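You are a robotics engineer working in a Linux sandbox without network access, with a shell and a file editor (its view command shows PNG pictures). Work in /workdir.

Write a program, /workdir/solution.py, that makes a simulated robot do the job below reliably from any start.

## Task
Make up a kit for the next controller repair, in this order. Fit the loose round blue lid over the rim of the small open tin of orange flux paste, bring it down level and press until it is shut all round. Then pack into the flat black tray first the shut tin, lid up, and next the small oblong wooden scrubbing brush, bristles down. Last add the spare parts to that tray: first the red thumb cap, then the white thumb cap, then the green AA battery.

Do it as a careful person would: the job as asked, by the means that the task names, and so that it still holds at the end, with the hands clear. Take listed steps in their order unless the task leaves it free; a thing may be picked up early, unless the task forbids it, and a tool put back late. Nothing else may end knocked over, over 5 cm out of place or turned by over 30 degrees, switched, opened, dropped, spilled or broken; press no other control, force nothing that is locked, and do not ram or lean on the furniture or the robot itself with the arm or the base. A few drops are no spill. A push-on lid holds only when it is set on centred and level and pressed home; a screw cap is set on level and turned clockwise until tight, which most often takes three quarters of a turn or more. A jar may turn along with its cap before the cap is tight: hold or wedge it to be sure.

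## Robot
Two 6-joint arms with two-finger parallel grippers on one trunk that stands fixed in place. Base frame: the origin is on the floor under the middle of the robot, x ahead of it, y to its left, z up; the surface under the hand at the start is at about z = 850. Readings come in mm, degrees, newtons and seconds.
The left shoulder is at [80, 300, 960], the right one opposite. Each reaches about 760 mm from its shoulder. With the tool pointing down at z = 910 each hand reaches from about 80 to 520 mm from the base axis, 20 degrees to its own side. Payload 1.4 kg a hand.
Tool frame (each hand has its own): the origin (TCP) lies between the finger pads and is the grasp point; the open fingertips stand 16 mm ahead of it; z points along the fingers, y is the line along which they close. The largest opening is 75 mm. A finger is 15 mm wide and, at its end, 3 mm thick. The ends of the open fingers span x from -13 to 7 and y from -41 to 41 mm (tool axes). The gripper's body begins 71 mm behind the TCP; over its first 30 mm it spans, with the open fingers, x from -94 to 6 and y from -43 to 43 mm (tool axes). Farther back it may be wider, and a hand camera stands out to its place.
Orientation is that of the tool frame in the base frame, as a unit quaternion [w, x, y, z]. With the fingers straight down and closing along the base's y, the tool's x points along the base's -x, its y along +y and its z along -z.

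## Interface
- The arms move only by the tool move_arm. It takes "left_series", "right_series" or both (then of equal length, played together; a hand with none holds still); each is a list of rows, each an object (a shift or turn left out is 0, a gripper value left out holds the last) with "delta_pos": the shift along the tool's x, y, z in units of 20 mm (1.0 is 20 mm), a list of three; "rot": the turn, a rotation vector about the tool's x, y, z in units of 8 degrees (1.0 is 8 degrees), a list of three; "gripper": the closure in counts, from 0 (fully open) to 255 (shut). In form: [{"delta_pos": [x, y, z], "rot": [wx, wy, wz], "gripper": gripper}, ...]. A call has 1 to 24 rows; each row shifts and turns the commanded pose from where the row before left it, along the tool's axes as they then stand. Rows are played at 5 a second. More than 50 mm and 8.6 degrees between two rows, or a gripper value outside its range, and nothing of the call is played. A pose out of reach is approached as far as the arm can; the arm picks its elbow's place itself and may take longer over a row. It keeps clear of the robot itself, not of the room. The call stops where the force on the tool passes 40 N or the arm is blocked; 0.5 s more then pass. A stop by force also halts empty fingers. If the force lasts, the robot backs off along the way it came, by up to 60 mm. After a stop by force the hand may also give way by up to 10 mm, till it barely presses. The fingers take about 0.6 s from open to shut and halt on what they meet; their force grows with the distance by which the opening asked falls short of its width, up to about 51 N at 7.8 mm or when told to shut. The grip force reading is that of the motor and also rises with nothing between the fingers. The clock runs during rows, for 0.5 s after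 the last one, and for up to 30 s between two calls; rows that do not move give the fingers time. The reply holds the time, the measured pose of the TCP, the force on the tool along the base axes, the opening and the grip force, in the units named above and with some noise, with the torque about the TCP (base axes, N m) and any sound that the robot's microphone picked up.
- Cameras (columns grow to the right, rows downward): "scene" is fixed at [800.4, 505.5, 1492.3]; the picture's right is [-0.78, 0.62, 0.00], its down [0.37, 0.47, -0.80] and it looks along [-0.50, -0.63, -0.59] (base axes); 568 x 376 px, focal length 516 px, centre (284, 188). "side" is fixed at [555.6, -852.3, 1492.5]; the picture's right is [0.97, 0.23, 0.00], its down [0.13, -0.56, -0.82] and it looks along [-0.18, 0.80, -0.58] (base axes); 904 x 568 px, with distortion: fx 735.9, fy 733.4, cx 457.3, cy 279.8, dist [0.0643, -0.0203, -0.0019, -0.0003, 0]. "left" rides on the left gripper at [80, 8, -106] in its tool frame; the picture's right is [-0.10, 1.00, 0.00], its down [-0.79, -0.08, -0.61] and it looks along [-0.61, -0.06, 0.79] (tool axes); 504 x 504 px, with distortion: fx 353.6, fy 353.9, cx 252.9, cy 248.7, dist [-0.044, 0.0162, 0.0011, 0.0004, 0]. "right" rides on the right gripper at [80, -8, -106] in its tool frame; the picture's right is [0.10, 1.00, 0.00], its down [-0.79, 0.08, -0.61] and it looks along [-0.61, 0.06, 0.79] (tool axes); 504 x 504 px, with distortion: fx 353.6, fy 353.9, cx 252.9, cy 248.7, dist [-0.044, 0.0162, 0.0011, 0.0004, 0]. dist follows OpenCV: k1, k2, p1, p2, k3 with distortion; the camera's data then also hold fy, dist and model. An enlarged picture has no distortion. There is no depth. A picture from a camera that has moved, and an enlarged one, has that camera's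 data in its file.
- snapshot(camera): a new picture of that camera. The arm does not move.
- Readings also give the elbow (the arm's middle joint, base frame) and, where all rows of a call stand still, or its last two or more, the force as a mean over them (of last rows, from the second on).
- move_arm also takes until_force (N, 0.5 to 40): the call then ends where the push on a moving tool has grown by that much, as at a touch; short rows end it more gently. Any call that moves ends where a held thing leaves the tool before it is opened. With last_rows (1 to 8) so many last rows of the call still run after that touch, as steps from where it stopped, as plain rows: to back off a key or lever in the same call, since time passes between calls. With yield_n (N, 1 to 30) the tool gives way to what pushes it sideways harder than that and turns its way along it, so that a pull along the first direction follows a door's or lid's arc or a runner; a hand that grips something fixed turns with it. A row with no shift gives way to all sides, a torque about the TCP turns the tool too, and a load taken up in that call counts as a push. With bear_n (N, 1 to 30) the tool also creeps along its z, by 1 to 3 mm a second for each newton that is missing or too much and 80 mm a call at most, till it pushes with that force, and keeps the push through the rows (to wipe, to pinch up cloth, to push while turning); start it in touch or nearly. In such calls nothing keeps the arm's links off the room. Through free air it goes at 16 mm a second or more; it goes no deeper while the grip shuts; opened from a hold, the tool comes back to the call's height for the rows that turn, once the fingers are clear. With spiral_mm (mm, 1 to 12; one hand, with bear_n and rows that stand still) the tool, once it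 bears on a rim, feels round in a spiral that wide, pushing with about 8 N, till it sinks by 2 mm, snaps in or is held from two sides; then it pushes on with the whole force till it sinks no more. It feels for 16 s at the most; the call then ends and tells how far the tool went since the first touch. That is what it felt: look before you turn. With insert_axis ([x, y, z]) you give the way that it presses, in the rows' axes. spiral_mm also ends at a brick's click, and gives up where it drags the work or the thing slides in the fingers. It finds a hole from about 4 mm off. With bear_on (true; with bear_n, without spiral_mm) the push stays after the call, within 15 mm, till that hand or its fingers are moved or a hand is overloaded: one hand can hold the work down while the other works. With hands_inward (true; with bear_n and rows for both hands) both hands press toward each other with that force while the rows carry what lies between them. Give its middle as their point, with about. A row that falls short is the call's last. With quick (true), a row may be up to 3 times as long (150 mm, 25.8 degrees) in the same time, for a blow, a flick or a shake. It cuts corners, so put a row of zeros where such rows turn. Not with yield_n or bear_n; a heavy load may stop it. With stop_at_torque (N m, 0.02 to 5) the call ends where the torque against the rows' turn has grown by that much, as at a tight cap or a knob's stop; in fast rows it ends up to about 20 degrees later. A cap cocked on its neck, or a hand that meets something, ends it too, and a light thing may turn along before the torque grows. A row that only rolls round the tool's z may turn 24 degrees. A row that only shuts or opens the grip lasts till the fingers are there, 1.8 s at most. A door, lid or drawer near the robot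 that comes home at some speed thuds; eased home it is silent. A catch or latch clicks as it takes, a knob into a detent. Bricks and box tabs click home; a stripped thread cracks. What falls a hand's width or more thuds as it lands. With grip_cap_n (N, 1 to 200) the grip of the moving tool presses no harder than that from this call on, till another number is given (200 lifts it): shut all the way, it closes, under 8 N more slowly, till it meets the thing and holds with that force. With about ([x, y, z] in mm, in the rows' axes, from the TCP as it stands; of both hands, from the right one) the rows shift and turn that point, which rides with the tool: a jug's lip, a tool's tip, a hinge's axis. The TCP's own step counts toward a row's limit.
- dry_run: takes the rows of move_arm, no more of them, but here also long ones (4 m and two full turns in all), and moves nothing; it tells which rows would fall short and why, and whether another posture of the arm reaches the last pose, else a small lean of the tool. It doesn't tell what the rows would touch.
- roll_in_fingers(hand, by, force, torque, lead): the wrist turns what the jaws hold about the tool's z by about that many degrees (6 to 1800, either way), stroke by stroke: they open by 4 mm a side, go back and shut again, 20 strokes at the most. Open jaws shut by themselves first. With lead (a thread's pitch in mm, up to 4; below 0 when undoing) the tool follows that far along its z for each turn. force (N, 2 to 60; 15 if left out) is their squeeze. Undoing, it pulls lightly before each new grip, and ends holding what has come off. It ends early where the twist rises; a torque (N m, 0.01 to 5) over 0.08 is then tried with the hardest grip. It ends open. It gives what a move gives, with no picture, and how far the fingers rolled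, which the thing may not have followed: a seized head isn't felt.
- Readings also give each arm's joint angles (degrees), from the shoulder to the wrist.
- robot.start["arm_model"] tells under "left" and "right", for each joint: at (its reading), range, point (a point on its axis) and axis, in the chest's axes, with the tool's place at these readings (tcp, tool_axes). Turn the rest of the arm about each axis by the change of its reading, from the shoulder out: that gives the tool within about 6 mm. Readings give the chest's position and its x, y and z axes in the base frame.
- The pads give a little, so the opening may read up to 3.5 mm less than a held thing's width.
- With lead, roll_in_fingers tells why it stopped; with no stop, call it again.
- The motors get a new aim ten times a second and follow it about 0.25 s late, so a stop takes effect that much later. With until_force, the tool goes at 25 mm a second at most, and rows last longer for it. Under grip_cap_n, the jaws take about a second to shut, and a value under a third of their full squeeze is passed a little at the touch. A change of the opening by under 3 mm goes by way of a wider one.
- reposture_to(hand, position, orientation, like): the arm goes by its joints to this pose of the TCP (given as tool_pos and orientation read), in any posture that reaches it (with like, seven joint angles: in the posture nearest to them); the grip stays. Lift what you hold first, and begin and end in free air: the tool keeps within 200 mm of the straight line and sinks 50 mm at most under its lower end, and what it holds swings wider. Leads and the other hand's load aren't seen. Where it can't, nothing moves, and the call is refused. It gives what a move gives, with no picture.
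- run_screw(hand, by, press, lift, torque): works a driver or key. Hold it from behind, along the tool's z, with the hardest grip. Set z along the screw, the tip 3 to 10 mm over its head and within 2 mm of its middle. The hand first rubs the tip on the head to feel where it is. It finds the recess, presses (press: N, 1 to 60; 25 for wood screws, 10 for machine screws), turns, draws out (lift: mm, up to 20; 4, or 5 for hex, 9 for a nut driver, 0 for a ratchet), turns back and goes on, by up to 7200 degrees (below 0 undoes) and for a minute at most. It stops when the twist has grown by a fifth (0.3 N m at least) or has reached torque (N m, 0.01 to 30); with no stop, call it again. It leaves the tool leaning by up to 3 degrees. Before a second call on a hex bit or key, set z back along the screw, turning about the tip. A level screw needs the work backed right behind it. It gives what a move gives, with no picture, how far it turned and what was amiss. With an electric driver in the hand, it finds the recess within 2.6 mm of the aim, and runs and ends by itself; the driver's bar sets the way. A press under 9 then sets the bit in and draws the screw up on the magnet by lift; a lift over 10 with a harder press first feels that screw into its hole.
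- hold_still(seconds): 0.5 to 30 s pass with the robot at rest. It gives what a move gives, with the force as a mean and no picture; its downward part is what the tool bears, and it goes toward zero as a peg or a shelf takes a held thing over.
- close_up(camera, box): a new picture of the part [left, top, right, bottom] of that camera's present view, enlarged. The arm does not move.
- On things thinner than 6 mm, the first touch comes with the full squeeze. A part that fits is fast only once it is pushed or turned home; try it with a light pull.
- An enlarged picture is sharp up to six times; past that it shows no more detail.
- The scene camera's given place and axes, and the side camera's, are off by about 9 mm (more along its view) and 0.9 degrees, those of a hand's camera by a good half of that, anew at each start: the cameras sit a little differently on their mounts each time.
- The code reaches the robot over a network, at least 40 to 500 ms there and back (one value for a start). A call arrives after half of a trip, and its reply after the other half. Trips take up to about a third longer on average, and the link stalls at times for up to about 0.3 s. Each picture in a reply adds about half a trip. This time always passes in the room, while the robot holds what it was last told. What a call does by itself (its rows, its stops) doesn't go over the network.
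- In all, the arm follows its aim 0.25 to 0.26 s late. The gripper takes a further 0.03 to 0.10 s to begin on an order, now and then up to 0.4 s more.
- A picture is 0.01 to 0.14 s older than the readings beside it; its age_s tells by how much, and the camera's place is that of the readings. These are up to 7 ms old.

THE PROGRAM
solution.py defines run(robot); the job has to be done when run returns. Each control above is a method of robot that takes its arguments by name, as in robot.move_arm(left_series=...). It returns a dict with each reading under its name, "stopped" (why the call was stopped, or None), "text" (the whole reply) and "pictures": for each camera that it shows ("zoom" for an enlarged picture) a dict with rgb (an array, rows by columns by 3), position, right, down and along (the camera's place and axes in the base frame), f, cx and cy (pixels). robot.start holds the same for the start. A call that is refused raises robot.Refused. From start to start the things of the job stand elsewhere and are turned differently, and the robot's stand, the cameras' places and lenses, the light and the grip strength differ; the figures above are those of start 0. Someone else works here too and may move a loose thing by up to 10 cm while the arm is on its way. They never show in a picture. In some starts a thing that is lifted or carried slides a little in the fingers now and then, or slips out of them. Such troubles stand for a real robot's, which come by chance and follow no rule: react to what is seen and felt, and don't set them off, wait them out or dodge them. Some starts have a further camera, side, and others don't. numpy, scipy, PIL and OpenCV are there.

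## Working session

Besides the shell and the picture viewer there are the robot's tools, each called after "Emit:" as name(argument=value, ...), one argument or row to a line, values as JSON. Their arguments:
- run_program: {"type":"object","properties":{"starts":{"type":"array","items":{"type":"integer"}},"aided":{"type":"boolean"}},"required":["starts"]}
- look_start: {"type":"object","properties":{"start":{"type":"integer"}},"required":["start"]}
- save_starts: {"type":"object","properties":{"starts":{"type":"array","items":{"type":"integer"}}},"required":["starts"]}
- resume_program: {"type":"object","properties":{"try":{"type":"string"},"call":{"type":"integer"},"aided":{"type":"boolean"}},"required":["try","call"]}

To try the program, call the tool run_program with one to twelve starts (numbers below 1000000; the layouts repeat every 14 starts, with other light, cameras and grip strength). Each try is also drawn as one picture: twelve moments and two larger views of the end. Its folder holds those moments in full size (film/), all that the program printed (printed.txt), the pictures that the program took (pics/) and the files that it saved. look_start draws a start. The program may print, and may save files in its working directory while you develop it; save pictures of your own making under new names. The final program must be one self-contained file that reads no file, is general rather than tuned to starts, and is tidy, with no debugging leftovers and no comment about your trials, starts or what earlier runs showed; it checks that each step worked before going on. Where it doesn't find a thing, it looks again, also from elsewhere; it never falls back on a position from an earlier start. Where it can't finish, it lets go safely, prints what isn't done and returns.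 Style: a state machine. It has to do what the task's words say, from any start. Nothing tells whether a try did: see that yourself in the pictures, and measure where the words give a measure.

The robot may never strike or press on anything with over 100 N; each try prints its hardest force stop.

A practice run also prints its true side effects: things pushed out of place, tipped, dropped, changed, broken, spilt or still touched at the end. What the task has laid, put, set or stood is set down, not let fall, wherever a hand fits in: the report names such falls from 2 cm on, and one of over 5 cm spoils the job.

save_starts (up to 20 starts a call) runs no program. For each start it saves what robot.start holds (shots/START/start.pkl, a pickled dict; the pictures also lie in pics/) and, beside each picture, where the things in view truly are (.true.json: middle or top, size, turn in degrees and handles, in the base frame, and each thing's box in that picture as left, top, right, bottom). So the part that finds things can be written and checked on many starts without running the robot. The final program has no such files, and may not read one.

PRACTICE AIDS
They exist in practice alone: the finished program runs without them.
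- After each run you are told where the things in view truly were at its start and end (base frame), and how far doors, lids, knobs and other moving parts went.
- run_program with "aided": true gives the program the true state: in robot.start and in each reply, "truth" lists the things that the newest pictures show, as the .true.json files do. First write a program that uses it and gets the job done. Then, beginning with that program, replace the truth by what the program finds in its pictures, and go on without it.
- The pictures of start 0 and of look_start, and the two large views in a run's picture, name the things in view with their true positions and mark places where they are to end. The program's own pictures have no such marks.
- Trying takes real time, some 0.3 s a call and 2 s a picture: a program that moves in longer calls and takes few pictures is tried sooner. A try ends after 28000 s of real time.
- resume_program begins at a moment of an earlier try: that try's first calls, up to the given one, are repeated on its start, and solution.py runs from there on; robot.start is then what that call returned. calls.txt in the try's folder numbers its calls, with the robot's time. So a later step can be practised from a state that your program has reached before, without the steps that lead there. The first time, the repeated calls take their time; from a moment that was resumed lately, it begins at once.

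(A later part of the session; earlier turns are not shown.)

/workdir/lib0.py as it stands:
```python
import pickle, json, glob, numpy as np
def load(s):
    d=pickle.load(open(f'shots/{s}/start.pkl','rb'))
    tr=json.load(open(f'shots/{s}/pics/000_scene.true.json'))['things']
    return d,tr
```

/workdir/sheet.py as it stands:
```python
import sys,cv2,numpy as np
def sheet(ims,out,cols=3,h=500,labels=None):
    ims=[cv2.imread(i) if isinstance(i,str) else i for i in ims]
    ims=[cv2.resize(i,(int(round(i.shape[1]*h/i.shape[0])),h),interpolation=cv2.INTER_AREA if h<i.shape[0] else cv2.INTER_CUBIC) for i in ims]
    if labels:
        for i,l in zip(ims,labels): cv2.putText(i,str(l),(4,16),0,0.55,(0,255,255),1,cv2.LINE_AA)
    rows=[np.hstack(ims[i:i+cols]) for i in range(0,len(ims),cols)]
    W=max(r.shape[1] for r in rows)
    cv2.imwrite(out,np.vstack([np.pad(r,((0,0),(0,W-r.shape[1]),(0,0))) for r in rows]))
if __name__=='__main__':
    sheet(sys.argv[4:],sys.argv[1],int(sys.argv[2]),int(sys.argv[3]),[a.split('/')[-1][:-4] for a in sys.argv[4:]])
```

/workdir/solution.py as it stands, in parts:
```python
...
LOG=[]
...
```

View /workdir/v/a.png

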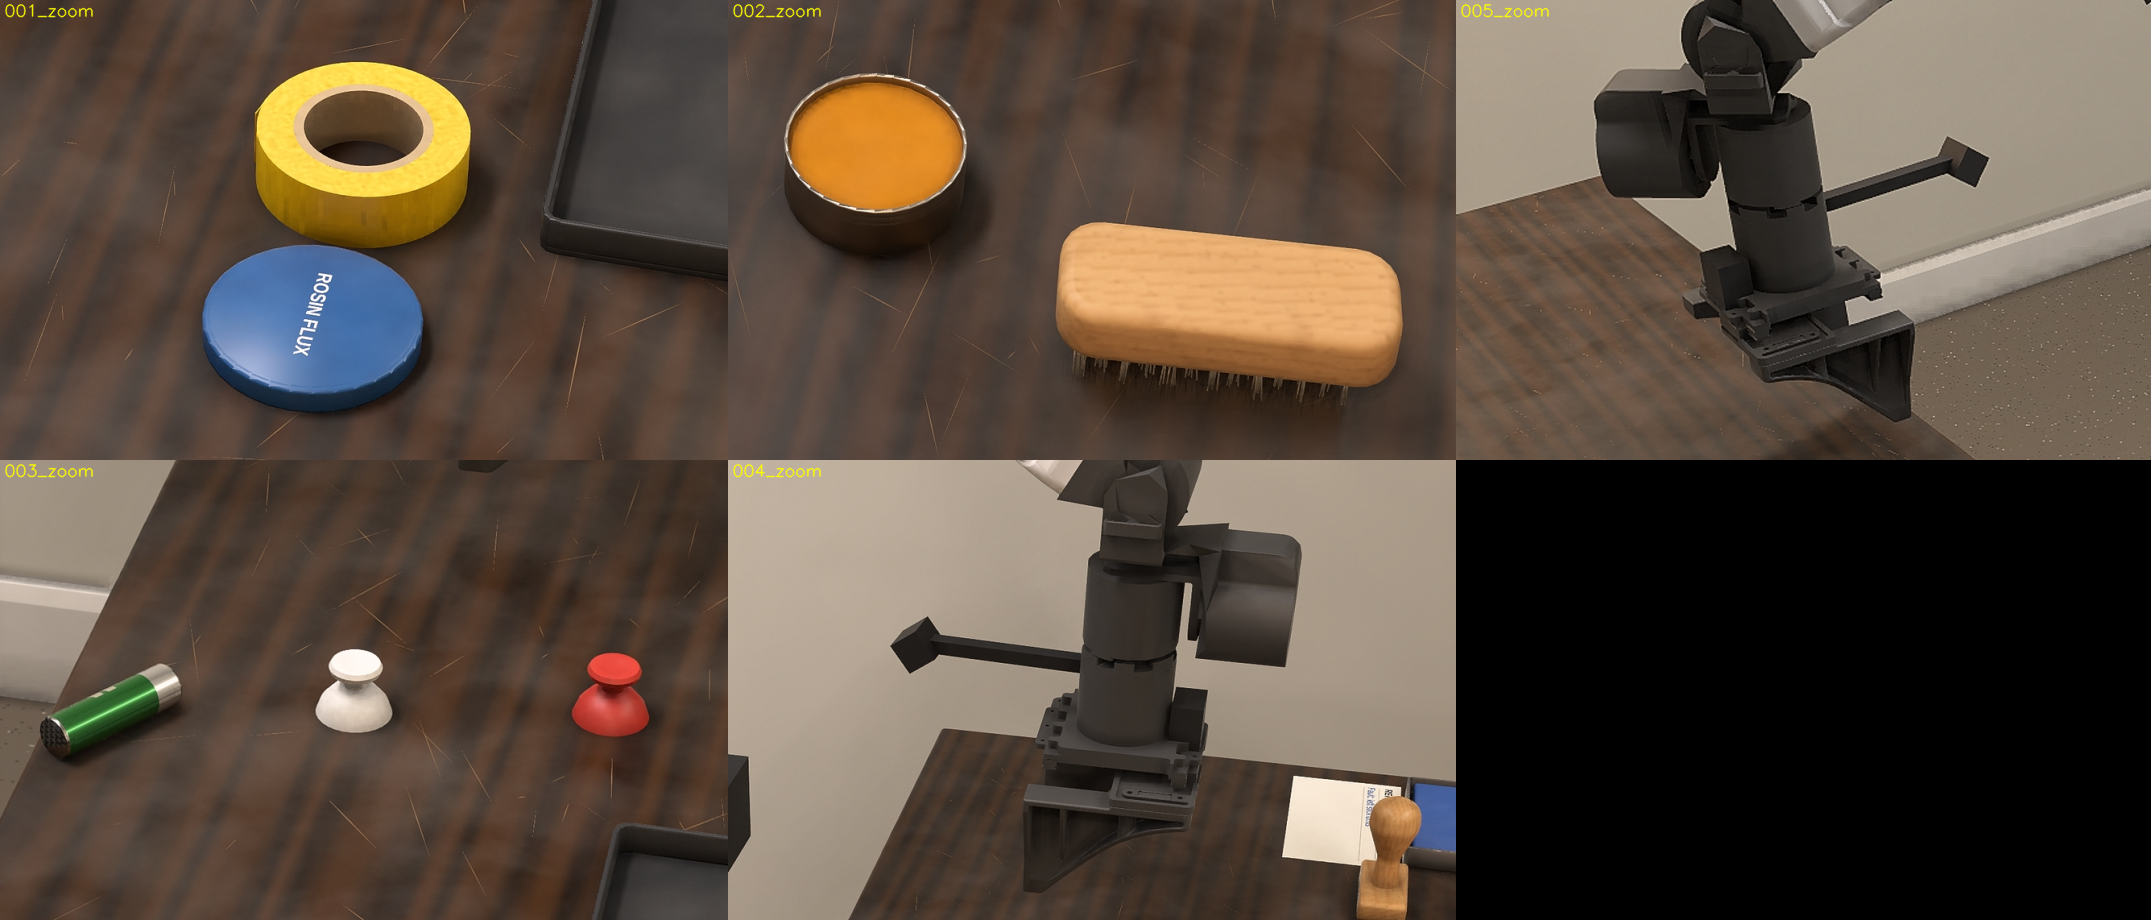

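View /workdir/v/b.png

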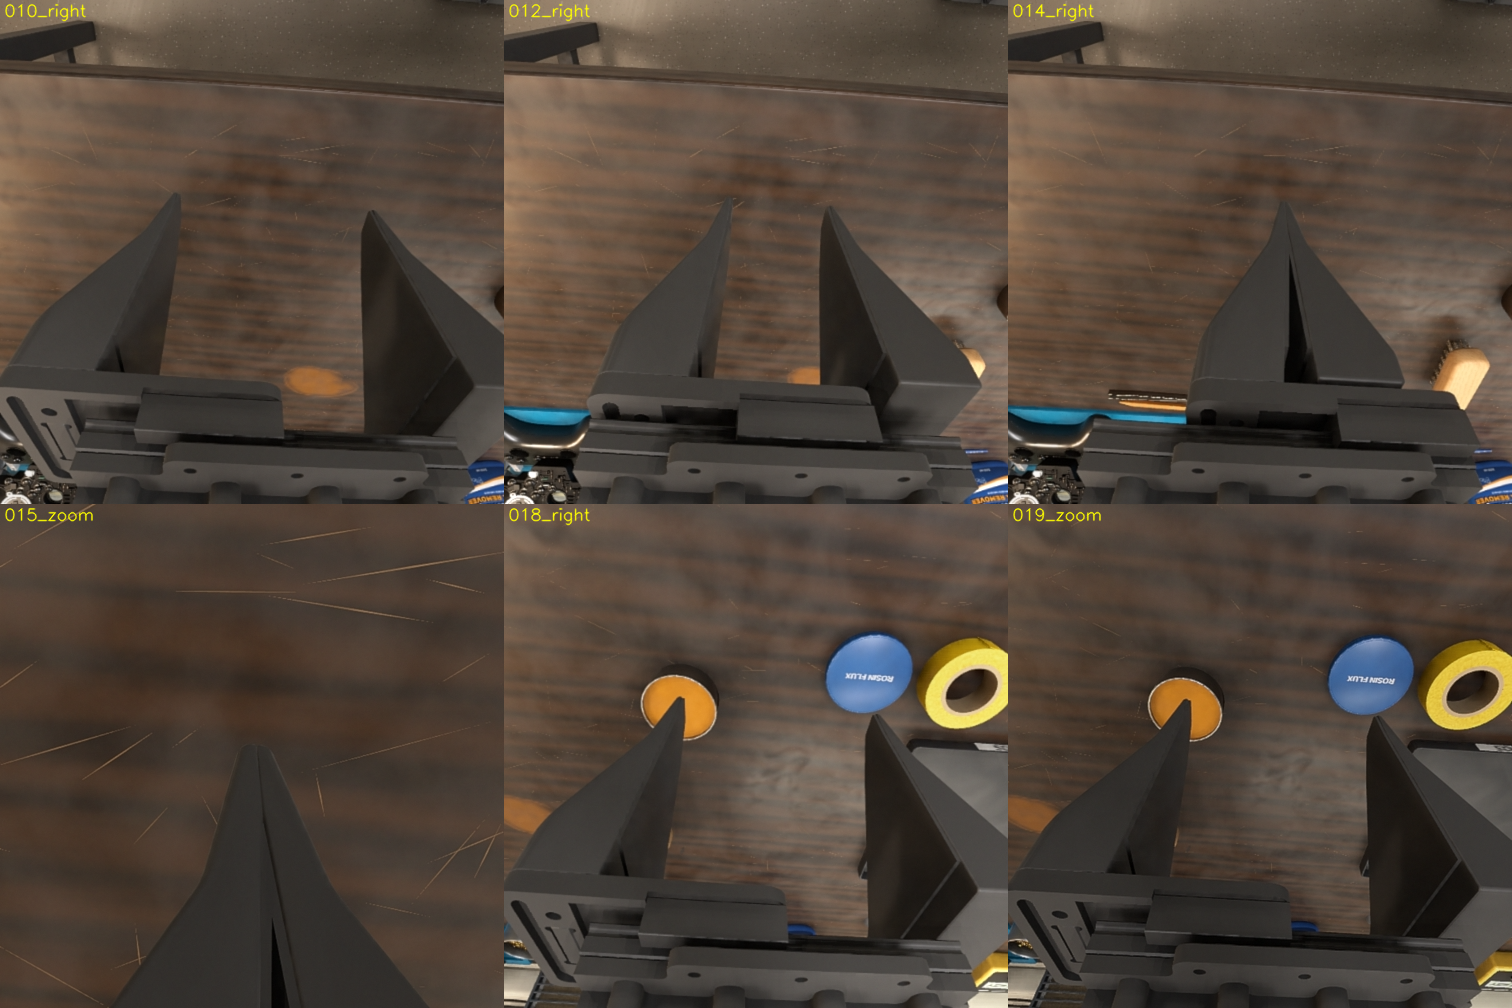

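```bash
cd /workdir; cat > k0.py <<'E'
import numpy as np, pickle, time, os
from scipy.spatial.transform import Rotation as Rot
def rotvec(v): return Rot.from_rotvec(v).as_matrix()
def attitude(heading,lean):
    return Rot.from_euler('ZY',[heading,-lean],degrees=True).as_matrix()@np.diag([-1.,1.,-1.])
def quat(q): return Rot.from_quat([q[1],q[2],q[3],q[0]]).as_matrix()
class Kin:
    def __init__(s,start,side):
        m=start['arm_model'][side]; idx=[0,1,3,4,5,6]
        s.o=np.array(start['chest position'])
        s.at=np.array(m['at'])[idx]; s.rng=np.array(m['range'])[idx]
        s.pt=np.array(m['point'])[idx]+s.o; s.ax=np.array(m['axis'])[idx]; s.ax/=np.linalg.norm(s.ax,axis=1)[:,None]
        s.tcp=np.array(m['tcp'])+s.o; s.R=Rot.from_matrix(np.array(m['tool_axes']).T).as_matrix()
    def fk(s,q,jac=False):
        R=np.eye(3); t=np.zeros(3); A=[];P=[]
        for i in range(6):
            A.append(R@s.ax[i]); P.append(R@s.pt[i]+t)
            r=rotvec(s.ax[i]*np.radians(q[i]-s.at[i])); t=t+R@(s.pt[i]-r@s.pt[i]); R=R@r
        p=R@s.tcp+t
        if jac:
            A=np.array(A);P=np.array(P)
            return p,R@s.R,np.vstack([np.cross(A,p-P).T,A.T]),A,P
        return p,R@s.R
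    def ik(s,p,R,q=None):
        q=np.array([0,50,100,40,90,0.]) if q is None else np.array(q,float)
        for i in range(60):
            p0,R0,J,_,_=s.fk(q,True); e=np.r_[(p-p0)/200,Rot.from_matrix(R@R0.T).as_rotvec()]
            if np.linalg.norm(e)<1e-3: return q
            J[:3]/=200
            d=np.linalg.solve(J.T@J+1e-3*np.eye(6),J.T@e); d*=min(1,.4/abs(d).max())
            q=np.clip(q+np.degrees(d),s.rng[:,0],s.rng[:,1])
        return None
class Dev:
    def __init__(s,robot):
        s.robot=robot; s.r=dict(robot.start); s.LOG=[('start',{},robot.start)]
    def call(s,name,**k):
        try: r=getattr(s.robot,name)(**k)
        except s.robot.Refused as e:
            print('REFUSED',name,e); return None
        s.r.update({a:b for a,b in r.items() if a!='pictures'})
        rr={a:b for a,b in s.r.items() if a not in('pictures','arm_model')}; rr['pictures']=r.get('pictures',{})
        s.LOG.append((name,k,rr))
        if r.get('stopped'): print('STOPPED',r['stopped'])
        extra=[l for l in r['text'].split('\n') if not l.startswith(('t:','left_','right_','chest','left joints','right joints')) and 'times;' not in l]
        if extra: print('   EXTRA',extra)
        return r
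    def pose(s,h): return np.array(s.r[h+'_tool_pos']),quat(s.r[h+'_orientation'])
    def move(s,h,p,R,grip=None,step=30,**k):
        p0,R0=s.pose(h); w=Rot.from_matrix(R0.T@R).as_rotvec(); d=np.array(p)-p0
        n=int(min(24,max(1,np.ceil(max(np.linalg.norm(d)/step,np.degrees(np.linalg.norm(w))/7)))))
        rows=[]
        for i in range(n):
            rows.append({'delta_pos':((R0@rotvec(w*i/n)).T@d/n/20).tolist(),'rot':(np.degrees(w)/n/8).tolist()})
        if grip is not None: rows[0]['gripper']=grip
        return s.call('move_arm',**{h+'_series':rows},**k)
    def grip(s,h,g,**k): return s.call('move_arm',**{h+'_series':[{'gripper':g}]},**k)
    def show(s,h,tag=''):
        print(len(s.LOG)-1,tag,s.r['t'],s.r[h+'_tool_pos'],'F',s.r[h+'_contact_force'],'w',s.r[h+'_grip_width'],s.r[h+'_gripper_force'],'q',s.r[h+'_joint angles'])
    def truth(s,name):
        return [t for t in s.r['truth'] if t['name']==name]
    def save(s): pickle.dump(s.LOG,open('log.pkl','wb'))
E
cat > t1.py <<'E'
from k0 import *
from lib0 import load
d,tr=load(0)
K=Kin(d,'right')
L=pickle.load(open('runs/002_start0/log.pkl','rb'))
for n,k,r in L:
    if 'right_tool_pos' in r:
        p,R=K.fk(np.array(r['right_joint angles'])[[0,1,3,4,5,6]]); print((p-r['right_tool_pos']).round(1),np.degrees(Rot.from_matrix(R@quat(r['right_orientation']).T).as_rotvec()).round(2))
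for z in (865,880,900,930,960,1000,1050,1100):
    row=[]
    for t in (0,10,20,30,40,50,60):
        ok=[r for r in range(100,780,10) if K.ik(np.array([60+r,-300,z]),attitude(0,t)) is not None]
        row.append((t,ok[0],ok[-1]) if ok else None)
    print(z,row)
for s in range(4):
    d,tr=load(s)
    for h in('left','right'):
        K=Kin(d,h); p,R,J,A,P=K.fk([0,0,90,0,90,0],True); print(s,h,p.round(1),R.round(3).tolist(),P.round(1).tolist(),A.round(2).tolist())
E
python3 t1.py
```

```text
[ 0.3  0.4 -0.1] [-0.04 -0.04  0.12]
[ 0.2  0.3 -0.2] [0.07 0.04 0.03]
[ 0.2  0.3 -0.2] [0.18 0.04 0.03]
[ 0.1  0.3 -0.2] [0.18 0.04 0.03]
[ 0.4  0.5 -0.4] [ 0.13 -0.    0.03]
[ 0.4  0.5 -0.6] [ 0.07 -0.08  0.03]
[ 0.2  0.  -0.3] [-0.04 -0.05  0.01]
[-0.   0.4 -0.3] [ 0.08 -0.02  0.01]
[ 0.2  0.  -0.2] [ 0.06 -0.03  0.03]
[ 0.4  0.1 -0.1] [ 0.07 -0.03  0.01]
[ 0.7 -0.  -0.3] [-0.03 -0.05  0.03]
[ 0.3 -0.4 -0.1] [-0.05  0.05 -0.06]
[ 0.6 -0.  -0.5] [-0.03 -0.05 -0.06]
[ 0.2 -0.1 -0.3] [-0.05  0.05 -0.06]
865 [(0, 100, 460), (10, 100, 510), (20, 100, 550), (30, 100, 600), (40, 110, 640), (50, 150, 680), (60, 270, 710)]
880 [(0, 100, 460), (10, 100, 500), (20, 100, 550), (30, 100, 590), (40, 100, 640), (50, 150, 680), (60, 240, 710)]
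900 [(0, 100, 450), (10, 100, 500), (20, 100, 540), (30, 100, 580), (40, 100, 630), (50, 140, 670), (60, 180, 710)]
930 [(0, 100, 430), (10, 100, 480), (20, 100, 530), (30, 100, 570), (40, 100, 620), (50, 120, 660), (60, 170, 700)]
960 [(0, 100, 400), (10, 100, 460), (20, 100, 510), (30, 100, 560), (40, 100, 610), (50, 100, 650), (60, 150, 690)]
1000 [(0, 100, 350), (10, 100, 430), (20, 100, 490), (30, 100, 540), (40, 100, 590), (50, 100, 630), (60, 110, 680)]
1050 [None, (10, 150, 360), (20, 110, 450), (30, 100, 500), (40, 100, 550), (50, 100, 610), (60, 100, 650)]
1100 [None, None, (20, 190, 360), (30, 130, 460), (40, 100, 510), (50, 100, 570), (60, 100, 620)]
0 left [ 565.4  300.1 1239.9] [[-0.0, 0.0, 1.0], [-0.0, 1.0, -0.0], [-1.0, -0.0, -0.0]] [[60.2, 300.1, 919.0], [80.2, 300.1, 959.9], [80.2, 300.0, 1223.9], [325.2, 300.1, 1283.9], [399.2, 300.1, 1323.4], [434.5, 300.1, 1283.9]] [[0.0, 0.0, -1.0], [0.0, 1.0, 0.0], [0.0, 1.0, 0.0], [0.0, 1.0, 0.0], [0.0, -0.0, 1.0], [-1.0, 0.0, 0.0]]
0 right [ 565.5 -299.9 1239.9] [[0.0, -0.0, 1.0], [0.0, 1.0, 0.0], [-1.0, 0.0, 0.0]] [[60.2, -299.9, 919.0], [80.2, -299.9, 959.9], [80.2, -299.9, 1223.9], [325.2, -299.9, 1283.9], [399.2, -299.9, 1323.4], [434.5, -299.9, 1283.9]] [[0.0, 0.0, 1.0], [-0.0, 1.0, 0.0], [-0.0, 1.0, 0.0], [-0.0, 1.0, 0.0], [0.0, 0.0, -1.0], [1.0, 0.0, 0.0]]
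1 left [ 565.5  300.  1239.9] [[-0.0, -0.0, 1.0], [0.0, 1.0, 0.0], [-1.0, 0.0, -0.0]] [[60.1, 300.0, 919.1], [80.1, 300.0, 960.0], [80.1, 300.0, 1223.9], [325.1, 300.0, 1284.0], [399.1, 300.0, 1323.4], [434.5, 300.0, 1283.9]] [[0.0, 0.0, -1.0], [-0.0, 1.0, 0.0], [-0.0, 1.0, -0.0], [-0.0, 1.0, 0.0], [0.0, 0.0, 1.0], [-1.0, -0.0, 0.0]]
1 right [ 565.4 -300.  1240. ] [[-0.0, -0.0, 1.0], [-0.0, 1.0, 0.0], [-1.0, -0.0, -0.0]] [[60.1, -300.0, 919.1], [80.0, -300.0, 960.0], [80.1, -300.0, 1224.0], [325.1, -300.0, 1284.0], [399.1, -300.0, 1323.6], [434.4, -300.0, 1284.0]] [[0.0, 0.0, 1.0], [-0.0, 1.0, 0.0], [-0.0, 1.0, -0.0], [-0.0, 1.0, 0.0], [-0.0, 0.0, -1.0], [1.0, 0.0, -0.0]]
2 left [ 565.4  299.9 1240.1] [[-0.0, 0.0, 1.0], [0.0, 1.0, -0.0], [-1.0, 0.0, -0.0]] [[60.1, 299.9, 919.2], [80.1, 299.9, 960.1], [80.1, 299.9, 1224.0], [325.1, 299.8, 1284.1], [399.2, 299.9, 1323.6], [434.4, 299.9, 1284.1]] [[0.0, 0.0, -1.0], [0.0, 1.0, 0.0], [0.0, 1.0, -0.0], [0.0, 1.0, -0.0], [0.0, -0.0, 1.0], [-1.0, 0.0, 0.0]]
2 right [ 565.4 -300.1 1240. ] [[-0.0, 0.0, 1.0], [0.0, 1.0, -0.0], [-1.0, 0.0, -0.0]] [[60.1, -300.1, 919.2], [80.1, -300.1, 960.1], [80.1, -300.0, 1224.1], [325.1, -300.0, 1284.1], [399.1, -300.1, 1323.6], [434.4, -300.1, 1284.1]] [[0.0, 0.0, 1.0], [-0.0, 1.0, 0.0], [-0.0, 1.0, 0.0], [-0.0, 1.0, -0.0], [-0.0, -0.0, -1.0], [1.0, -0.0, -0.0]]
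3 left [ 565.3  300.1 1240. ] [[-0.0, 0.0, 1.0], [-0.0, 1.0, -0.0], [-1.0, -0.0, -0.0]] [[60.0, 300.1, 919.1], [80.0, 300.1, 960.0], [80.0, 300.0, 1224.0], [325.0, 300.1, 1283.9], [399.0, 300.1, 1323.5], [434.2, 300.1, 1283.9]] [[0.0, 0.0, -1.0], [-0.0, 1.0, 0.0], [-0.0, 1.0, -0.0], [-0.0, 1.0, -0.0], [0.0, 0.0, 1.0], [-1.0, 0.0, 0.0]]
3 right [ 565.3 -299.9 1240.1] [[-0.0, -0.0, 1.0], [0.0, 1.0, 0.0], [-1.0, 0.0, -0.0]] [[60.0, -299.9, 919.1], [80.0, -299.9, 960.0], [80.0, -299.9, 1224.0], [324.9, -299.9, 1284.0], [399.0, -300.0, 1323.5], [434.2, -299.9, 1284.0]] [[0.0, 0.0, 1.0], [0.0, 1.0, 0.0], [0.0, 1.0, -0.0], [0.0, 1.0, -0.0], [-0.0, 0.0, -1.0], [1.0, 0.0, -0.0]]
```

```bash
cd /workdir; cat k0.py > solution.py; cat >> solution.py <<'E'
def run(robot):
    D=Dev(robot); rng=np.random.default_rng(int(robot.start['pictures']['scene']['position'][0]))
    for h in('left','right'):
        p,R=D.pose(h); D.move(h,p+[0,0,70],R)
    for h,sy in(('right',-1),('left',1)):
        K=Kin(robot.start,h); n=0
        home=np.array([300,sy*480,960]),attitude(sy*35,10)
        while n<16:
            p=np.array([rng.uniform(360,600),rng.uniform(-350,-30) if sy<0 else rng.uniform(-60,200),rng.uniform(925,980)])
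            az=np.degrees(np.arctan2(p[1]-sy*300,p[0]-60)); hd=az+rng.uniform(-70,70); ln=rng.uniform(0,38)
            R=attitude(hd,ln); q=K.ik(p,R)
            if q is None or q[2]>145 or q[3]>80: continue
            n+=1
            D.move(h,p,R,grip=0 if n%4==0 else 240); D.show(h,f'{p.round(1)} {hd:.0f} {ln:.0f}')
            D.call('snapshot',camera=h)
            if n in(5,10):
                for d in([3,0,0],[-3,0,0],[0,3,0],[0,-3,0],[0,0,3],[0,0,-3]):
                    p0,R0=D.pose(h); D.move(h,p0+d,R0); D.show(h,str(d)); D.call('snapshot',camera=h)
        D.move(h,*home)
    c=robot.start['pictures']['side']
    for x in(400,600):
        for y in(-400,-240,-80,80,240):
            P=np.array([[x+a,y+b,850] for a in(-110,110) for b in(-90,90)])-c['position']
            u=P@c['right']/(P@c['along'])*c['f']+c['cx']; v=P@c['down']/(P@c['along'])*c['f']+c['cy']
            D.call('close_up',camera='side',box=[int(max(0,u.min())),int(max(0,v.min())),int(min(904,u.max())),int(min(568,v.max()))])
    D.save()
E
```

```text
(no output)
```

Emit:
run_program(
  starts=[7,3,13],
  aided=true,
)

```text
start 7: the program ran to its end; ended at 116 s after 126 calls; force stops 0; side effects: none; picture: runs/003_start7/film.png
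truly, at the start (base frame, mm): flux tin middle [458.0, -204.0, 859.0], turned 44.0 degrees; board tray top [620.0, 30.0, 852.0], turned -90.0 degrees; board brush middle [561.0, -241.0, 867.0], turned 91.0 degrees; spare thumb cap middle [483.0, 181.0, 859.0], turned 72.0 degrees; spare thumb cap middle [399.0, 106.0, 859.0], turned -49.0 degrees; aa battery middle [466.0, 100.0, 857.0], turned -146.0 degrees; flux tin lid middle [470.0, -110.0, 854.0], turned -90.0 degrees; sponge middle [650.0, 220.0, 866.0]; insulating tape middle [470.0, -40.0, 859.0], turned -90.0 degrees; rubber stamp middle [665.0, 385.0, 889.0], turned -90.0 degrees; repair ticket middle [637.0, 500.0, 850.0], turned -90.0 degrees; board tray middle [620.0, 30.0, 856.0], turned -90.0 degrees; new joystick module middle [746.0, 210.0, 863.0], turned -90.0 degrees; new joystick module middle [746.0, 172.0, 863.0], turned -90.0 degrees; scrap tray middle [770.0, 300.0, 867.0], turned -90.0 degrees; worn joystick module middle [773.0, 283.0, 863.0], turned -50.0 degrees
truly, at the end (base frame, mm): flux tin middle [458.0, -204.0, 859.0], turned 44.0 degrees; board tray top [620.0, 30.0, 852.0], turned -90.0 degrees; board brush middle [561.0, -241.0, 867.0], turned 91.0 degrees; spare thumb cap middle [483.0, 181.0, 859.0], turned 72.0 degrees; spare thumb cap middle [399.0, 106.0, 859.0], turned -49.0 degrees; aa battery middle [466.0, 100.0, 857.0], turned -146.0 degrees; repair ticket middle [637.0, 500.0, 850.0], turned -90.0 degrees; rubber stamp middle [665.0, 385.0, 889.0], turned -90.0 degrees; flux tin lid middle [470.0, -110.0, 854.0], turned -90.0 degrees; tweezers middle [691.0, -618.0, 853.0], turned -90.0 degrees; tweezers leg middle [696.0, -620.0, 853.0], turned to -0.0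 degrees (shut 0.0, open 4.0); sponge middle [650.0, 220.0, 866.0]; ink pad middle [750.0, 495.0, 858.0], turned -90.0 degrees
truly, parts that move: flux remover spray trigger turns from 0 (shut) to 20 (open) degrees: -0 at the start, -0 to -0 on the way, -0 at the end; tweezers leg turns from 0 (shut) to 4 (open) degrees: -0 at the start, -0 to -0 on the way, -0 at the end
6.0, 103.1, 27.6]
   EXTRA ['taken']
82 [470.1 -14.8 926.9] -2 20 79.7 [471.4, -13.5, 928.6] F [-9.6, 7.1, -3.0] w 5.6 0.0 q [38.6, 55.0, 0.0, 35.3, 72.8, 102.4, 34.6]
   EXTRA ['taken']
84 [427.3 155.4 954.9] -79 31 83.1 [426.7, 152.7, 947.6] F [-1.1, -0.4, -0.8] w 5.6 0.1 q [16.0, 18.5, 0.0, 90.9, 55.9, 63.4, -58.8]
   EXTRA ['taken']
86 [439.3 114.4 933.5] -73 33 84.4 [439.1, 115.6, 943.6] F [1.6, -0.4, 2.3] w 74.9 0.1 q [19.8, 19.2, 0.0, 92.6, 46.0, 63.3, -48.7]
   EXTRA ['taken']
88 [379.5 146.4 938.9] -73 31 85.8 [378.9, 145.6, 932.1] F [6.8, -2.3, 1.7] w 3.8 0.1 q [19.8, 8.0, 0.0, 107.9, 45.5, 66.0, -48.7]
   EXTRA ['taken']
90 [485.7 138.  953.5] -3 26 88.8 [484.2, 140.3, 957.6] F [3.0, -0.2, 0.8] w 3.8 0.2 q [21.9, 26.5, 0.0, 78.0, 50.6, 97.9, 16.8]
   EXTRA ['taken']
92 [3, 0, 0] 89.8 [486.4, 139.6, 957.1] F [-4.8, 2.5, -1.9] w 3.8 0.1 q [21.9, 27.0, 0.0, 77.3, 50.7, 97.9, 16.8]
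   EXTRA ['taken']
94 [-3, 0, 0] 90.8 [486.3, 139.6, 957.5] F [5.3, -1.5, 1.6] w 3.8 0.1 q [21.9, 26.9, 0.0, 77.4, 50.6, 97.9, 16.8]
   EXTRA ['taken']
96 [0, 3, 0] 91.8 [485.2, 141.1, 955.0] F [3.1, -1.6, -0.1] w 3.8 0.1 q [21.8, 26.9, 0.0, 77.8, 50.6, 97.9, 16.8]
   EXTRA ['taken']
98 [0, -3, 0] 92.9 [484.9, 140.1, 954.9] F [-2.0, 1.2, -1.2] w 3.8 0.1 q [21.9, 27.0, 0.0, 77.8, 50.6, 97.9, 16.8]
   EXTRA ['taken']
100 [0, 0, 3] 93.9 [484.0, 140.2, 955.4] F [0.1, 1.1, -0.6] w 3.8 0.0 q [21.9, 26.9, 0.0, 77.6, 50.9, 97.9, 16.8]
   EXTRA ['taken']
102 [0, 0, -3] 95.1 [484.5, 140.0, 955.5] F [1.7, 0.2, 0.3] w 3.8 0.1 q [21.9, 26.9, 0.0, 77.7, 50.8, 97.9, 16.8]
   EXTRA ['taken']
104 [400.1 191.4 961.3] -62 18 97.7 [402.6, 187.9, 959.1] F [5.8, -2.7, 0.9] w 3.8 0.1 q [17.2, 14.1, 0.0, 92.6, 60.0, 77.8, -42.7]
   EXTRA ['taken']
106 [386.4 121.1 960.8] 12 33 100.8 [383.6, 124.0, 963.8] F [1.1, 1.0, -0.6] w 75.1 0.1 q [34.4, 5.4, 0.0, 104.9, 44.7, 112.6, 40.9]
   EXTRA ['taken']
108 [443.1 148.4 980. ] -78 22 104.2 [442.7, 147.8, 981.1] F [-4.2, -0.3, -2.5] w 5.2 0.1 q [19.3, 25.1, 0.0, 72.9, 69.7, 71.7, -57.0]
   EXTRA ['taken']
110 [447.5 137.5 969.7] -86 18 105.6 [447.0, 138.9, 970.5] F [-8.7, 2.4, -2.5] w 5.2 0.0 q [21.2, 30.8, 0.0, 66.4, 75.0, 73.3, -63.1]
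   EXTRA ['taken']
112 [557.  195.3 950.4] -69 27 107.8 [558.7, 193.2, 953.1] F [9.3, -1.1, 3.3] w 5.2 0.1 q [8.8, 52.7, 0.0, 34.3, 78.6, 67.4, -58.4]
   EXTRA ['taken']
114 [403.7  86.6 954.4] -59 30 110.0 [404.9, 85.1, 950.6] F [4.8, -1.6, 0.9] w 74.6 0.0 q [28.4, 15.3, 0.0, 95.4, 44.4, 74.7, -26.7]
   EXTRA ['taken']

start 3: the program ran to its end; ended at 131 s after 126 calls; force stops 0; side effects: none; picture: runs/003_start3/film.png
truly, at the start (base frame, mm): flux tin middle [512.0, -178.0, 859.0], turned 131.0 degrees; board tray top [570.0, -20.0, 852.0], turned -90.0 degrees; board brush middle [510.0, -286.0, 867.0], turned 7.0 degrees; spare thumb cap middle [458.0, 118.0, 859.0], turned -40.0 degrees; spare thumb cap middle [368.0, 77.0, 859.0], turned 70.0 degrees; aa battery middle [371.0, 19.0, 857.0], turned -139.0 degrees; flux tin lid middle [420.0, -160.0, 854.0], turned -90.0 degrees; insulating tape middle [420.0, -90.0, 859.0], turned -90.0 degrees; rubber stamp middle [615.0, 335.0, 889.0], turned -90.0 degrees; sponge middle [600.0, 170.0, 866.0]; repair ticket middle [587.0, 450.0, 850.0], turned -90.0 degrees; ink pad middle [700.0, 445.0, 858.0], turned -90.0 degrees; scrap tray middle [720.0, 250.0, 867.0], turned -90.0 degrees; worn joystick module middle [723.0, 272.0, 863.0], turned -90.0 degrees; new joystick module middle [696.0, 160.0, 863.0], turned -90.0 degrees; worn joystick module middle [723.0, 233.0, 863.0], turned -50.0 degrees
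truly, at the end (base frame, mm): flux tin middle [512.0, -178.0, 859.0], turned 131.0 degrees; board tray top [570.0, -20.0, 852.0], turned -90.0 degrees; board brush middle [510.0, -286.0, 867.0], turned 7.0 degrees; spare thumb cap middle [458.0, 118.0, 859.0], turned -40.0 degrees; spare thumb cap middle [368.0, 77.0, 859.0], turned 70.0 degrees; aa battery middle [371.0, 19.0, 857.0], turned -139.0 degrees; repair ticket middle [587.0, 450.0, 850.0], turned -90.0 degrees; rubber stamp middle [615.0, 335.0, 889.0], turned -90.0 degrees; flux tin lid middle [420.0, -160.0, 854.0], turned -90.0 degrees; ink pad middle [700.0, 445.0, 858.0], turned -90.0 degrees; tweezers middle [641.0, -668.0, 853.0], turned -90.0 degrees; tweezers leg middle [646.0, -670.0, 853.0], turned to -0.0 degrees (shut 0.0, open 4.0); pry tool middle [666.0, -655.0, 852.0], turned -94.0 degrees; insulating tape middle [420.0, -90.0, 859.0], turned -90.0 degrees; sponge middle [600.0, 170.0, 866.0]
truly, parts that move: flux remover spray trigger turns from 0 (shut) to 20 (open) degrees: -0 at the start, -0 to -0 on the way, -0 at the end; tweezers leg turns from 0 (shut) to 4 (open) degrees: -0 at the start, -0 to -0 on the way, -0 at the end
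 71.8, -27.5]
   EXTRA ['taken']
82 [386.8  62.5 967.7] 29 27 91.4 [388.2, 63.2, 972.4] F [-2.4, 3.9, -2.4] w 5.2 0.0 q [40.5, 22.6, 0.0, 79.0, 67.4, 114.9, 67.6]
   EXTRA ['taken']
84 [502.3 191.2 976.3] -6 14 93.6 [502.9, 188.2, 980.3] F [-11.4, 3.1, -5.7] w 5.2 0.1 q [14.5, 42.4, 0.0, 45.5, 78.0, 93.0, 8.0]
   EXTRA ['taken']
86 [560.5  46.7 944.8] -67 36 96.6 [562.1, 51.2, 945.0] F [-13.4, 4.6, -3.9] w 74.8 0.1 q [21.8, 54.3, 0.0, 36.4, 61.9, 65.5, -38.1]
   EXTRA ['taken']
88 [363.   35.3 974.4] 15 29 99.9 [360.0, 37.4, 964.9] F [1.0, -0.5, -1.0] w 4.3 0.0 q [46.3, 19.7, 0.0, 85.0, 61.2, 114.5, 57.4]
   EXTRA ['taken']
90 [430.9  60.3 929.8] 19 23 101.5 [429.0, 57.8, 940.6] F [-4.8, 3.6, -2.4] w 4.3 0.0 q [36.1, 29.5, 0.0, 76.1, 59.0, 109.4, 52.6]
   EXTRA ['taken']
92 [3, 0, 0] 102.7 [432.6, 57.9, 941.5] F [-5.7, 2.7, -1.9] w 4.3 0.0 q [35.9, 30.0, 0.0, 75.2, 59.1, 109.4, 52.3]
   EXTRA ['taken']
94 [-3, 0, 0] 103.9 [432.4, 57.5, 941.7] F [-1.4, 1.1, 0.3] w 4.3 0.0 q [35.9, 30.0, 0.0, 75.2, 59.1, 109.4, 52.4]
   EXTRA ['taken']
96 [0, 3, 0] 105.1 [431.7, 60.1, 939.7] F [1.5, -2.6, 1.7] w 4.3 0.1 q [35.7, 30.0, 0.0, 75.6, 59.1, 109.3, 52.1]
   EXTRA ['taken']
98 [0, -3, 0] 106.3 [431.3, 59.3, 939.1] F [-2.0, 0.8, -0.5] w 4.3 0.0 q [35.8, 30.0, 0.0, 75.6, 59.1, 109.3, 52.2]
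   EXTRA ['taken']
100 [0, 0, 3] 107.5 [431.2, 59.8, 941.3] F [0.7, -0.5, -0.7] w 4.3 0.2 q [35.7, 30.0, 0.0, 75.2, 59.6, 109.3, 52.2]
   EXTRA ['taken']
102 [0, 0, -3] 108.6 [432.0, 59.0, 941.2] F [0.1, -0.9, 1.2] w 4.3 0.1 q [35.8, 30.0, 0.0, 75.2, 59.4, 109.3, 52.2]
   EXTRA ['taken']
104 [513.3 -19.2 934.2] -33 26 111.3 [516.0, -23.1, 938.3] F [-11.5, 6.6, -3.1] w 4.3 0.0 q [35.4, 59.7, 0.0, 25.8, 67.2, 91.0, 2.7]
   EXTRA ['taken']
106 [483.  167.3 946. ] -19 10 113.7 [486.4, 167.3, 937.0] F [1.2, -0.3, 0.7] w 74.7 0.0 q [17.6, 44.2, 0.0, 52.3, 74.9, 90.2, -2.1]
   EXTRA ['taken']
108 [487.1 112.6 932. ] -13 17 115.6 [482.4, 114.9, 930.6] F [5.4, -2.9, 1.5] w 4.8 0.1 q [23.7, 39.0, 0.0, 62.8, 62.6, 92.7, 9.8]
   EXTRA ['taken']
110 [363.2 172.5 976.3] -85 29 118.8 [363.7, 173.0, 977.0] F [2.2, -1.5, -1.0] w 4.8 0.0 q [16.0, 4.3, 0.0, 101.2, 61.9, 63.3, -66.0]
   EXTRA ['taken']
112 [551.8 179.5 941.6] -63 35 121.2 [548.5, 180.8, 947.7] F [-12.3, 0.4, -4.1] w 4.8 0.0 q [8.2, 38.7, 0.0, 62.5, 56.5, 61.9, -50.0]
   EXTRA ['taken']
114 [528.8 172.  967.3] 20 20 124.8 [530.8, 171.2, 968.0] F [0.5, -0.2, 0.0] w 75.3 0.0 q [16.3, 46.4, 0.0, 41.8, 75.4, 101.6, 35.3]
   EXTRA ['taken']

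start 13: the program ran to its end; ended at 147 s after 126 calls; force stops 0; side effects: none; picture: runs/003_start13/film.png
truly, at the start (base frame, mm): flux tin middle [453.0, -303.0, 859.0], turned -139.0 degrees; board tray top [620.0, -20.0, 852.0], turned -90.0 degrees; board brush middle [744.0, -189.0, 867.0], turned 10.0 degrees; spare thumb cap middle [560.0, 186.0, 859.0], turned -152.0 degrees; spare thumb cap middle [416.0, 121.0, 859.0], turned 100.0 degrees; aa battery middle [354.0, 115.0, 857.0], turned -71.0 degrees; rubber stamp middle [665.0, 335.0, 889.0], turned -90.0 degrees; repair ticket middle [637.0, 450.0, 850.0], turned -90.0 degrees; sponge middle [650.0, 170.0, 866.0]; ink pad middle [750.0, 445.0, 858.0], turned -90.0 degrees; new joystick module middle [746.0, 160.0, 863.0], turned -90.0 degrees; scrap tray middle [770.0, 250.0, 867.0], turned -90.0 degrees; worn joystick module middle [773.0, 272.0, 863.0], turned -90.0 degrees; worn joystick module middle [773.0, 233.0, 863.0], turned -50.0 degrees; board tray middle [620.0, -20.0, 856.0], turned -90.0 degrees; new joystick module middle [746.0, 122.0, 863.0], turned -90.0 degrees
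truly, at the end (base frame, mm): flux tin middle [453.0, -303.0, 859.0], turned -139.0 degrees; board tray top [620.0, -20.0, 852.0], turned -90.0 degrees; board brush middle [744.0, -189.0, 867.0], turned 10.0 degrees; spare thumb cap middle [560.0, 186.0, 859.0], turned -152.0 degrees; spare thumb cap middle [416.0, 121.0, 859.0], turned 100.0 degrees; aa battery middle [354.0, 115.0, 857.0], turned -71.0 degrees; repair ticket middle [637.0, 450.0, 850.0], turned -90.0 degrees; flux tin lid middle [470.0, -160.0, 854.0], turned -90.0 degrees; rubber stamp middle [665.0, 335.0, 889.0], turned -90.0 degrees; insulating tape middle [470.0, -90.0, 859.0], turned -90.0 degrees; tweezers middle [691.0, -668.0, 853.0], turned -90.0 degrees; ink pad middle [750.0, 445.0, 858.0], turned -90.0 degrees
truly, parts that move: flux remover spray trigger turns from 0 (shut) to 20 (open) degrees: -0 at the start, -0 to -0 on the way, -0 at the end
  EXTRA ['taken']
82 [496.1 -30.3 941.8] -94 37 100.7 [495.1, -27.8, 942.6] F [-1.8, -0.2, 0.3] w 3.9 0.0 q [31.1, 62.6, 0.0, 19.9, 78.8, 58.4, -56.7]
   EXTRA ['taken']
84 [424.4  21.9 951.7] -93 31 102.7 [429.1, 20.5, 952.0] F [-7.6, 3.9, -3.5] w 3.9 0.0 q [31.8, 31.7, 0.0, 71.6, 59.0, 62.8, -57.1]
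   EXTRA ['taken']
86 [368.8 -26.1 940.7] -78 35 104.6 [366.8, -26.2, 937.5] F [5.8, -4.5, 1.1] w 74.9 0.0 q [42.2, 22.0, 0.0, 90.7, 39.3, 70.0, -31.1]
   EXTRA ['taken']
88 [379.9  77.3 932.7] -24 6 107.8 [378.1, 77.6, 938.7] F [-7.1, 4.6, -2.3] w 5.0 0.0 q [34.4, 29.6, 0.0, 75.8, 67.8, 91.3, 9.8]
   EXTRA ['taken']
90 [468.6 189.4 979.3] 24 35 110.8 [468.2, 187.3, 974.2] F [4.4, -2.0, 0.2] w 5.0 0.0 q [21.1, 17.2, 0.0, 88.6, 48.7, 113.7, 38.7]
   EXTRA ['taken']
92 [3, 0, 0] 112.4 [468.9, 188.4, 973.7] F [0.8, -0.6, 0.2] w 5.0 0.3 q [20.9, 17.3, 0.0, 88.6, 48.6, 113.7, 38.7]
   EXTRA ['taken']
94 [-3, 0, 0] 113.9 [468.5, 188.3, 974.0] F [4.4, -2.0, 1.5] w 5.0 0.1 q [20.9, 17.2, 0.0, 88.7, 48.5, 113.7, 38.7]
   EXTRA ['taken']
96 [0, 3, 0] 115.5 [468.0, 190.8, 974.2] F [3.8, -2.3, 1.6] w 5.0 0.1 q [20.7, 16.8, 0.0, 89.2, 48.3, 113.7, 38.6]
   EXTRA ['taken']
98 [0, -3, 0] 117.0 [467.8, 189.8, 974.1] F [1.8, -0.2, 0.2] w 5.0 0.1 q [20.8, 16.8, 0.0, 89.2, 48.3, 113.7, 38.7]
   EXTRA ['taken']
100 [0, 0, 3] 118.6 [467.7, 189.6, 974.5] F [-2.1, 0.7, -1.6] w 5.0 0.0 q [20.8, 16.8, 0.0, 89.1, 48.4, 113.7, 38.7]
   EXTRA ['taken']
102 [0, 0, -3] 120.1 [467.9, 189.5, 974.5] F [1.1, -0.8, -0.7] w 5.0 0.0 q [20.8, 16.8, 0.0, 89.1, 48.3, 113.7, 38.7]
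   EXTRA ['taken']
104 [592.7  82.5 955.8] -28 34 123.1 [595.4, 85.2, 966.9] F [-8.6, 3.4, -1.7] w 5.0 0.0 q [21.4, 52.8, 0.0, 35.3, 56.4, 87.1, -5.1]
   EXTRA ['taken']
106 [409.8  63.1 947. ] -61 7 126.0 [410.9, 63.7, 937.4] F [-3.3, 1.8, -2.5] w 75.2 0.1 q [35.0, 39.3, 0.0, 60.6, 74.6, 86.2, -25.9]
   EXTRA ['taken']
108 [4.183e+02 7.000e-01 9.381e+02] 24 20 130.0 [416.6, 1.2, 946.4] F [0.9, -0.3, 0.6] w 3.9 0.0 q [41.7, 41.3, 0.0, 55.1, 74.3, 108.1, 63.9]
   EXTRA ['taken']
110 [393.5  17.  960.5] 18 25 131.8 [394.6, 15.1, 954.4] F [3.0, -0.3, -0.8] w 3.9 0.0 q [43.8, 31.9, 0.0, 69.0, 67.4, 111.7, 59.4]
   EXTRA ['taken']
112 [454.5  40.4 933.3] 36 17 133.7 [452.1, 41.8, 941.0] F [-1.2, -0.5, 0.3] w 3.9 0.1 q [34.2, 45.4, 0.0, 49.1, 78.9, 106.3, 68.8]
   EXTRA ['taken']
114 [483.6  66.7 963. ] -17 21 136.7 [483.5, 65.6, 952.4] F [0.3, -1.1, -0.9] w 75.0 0.0 q [29.4, 42.5, 0.0, 52.4, 66.4, 94.4, 12.1]
   EXTRA ['taken']
```

```bash
cd /workdir; P=runs/003_start7/pics; python3 sheet.py v/a.png 6 330 $(ls $P/*right.png | sed -n '2,6p;13,17p;24,25p') $(ls $P/*left.png | sed -n '2,6p;13,17p;24,25p')
```

```text
(no output)
```

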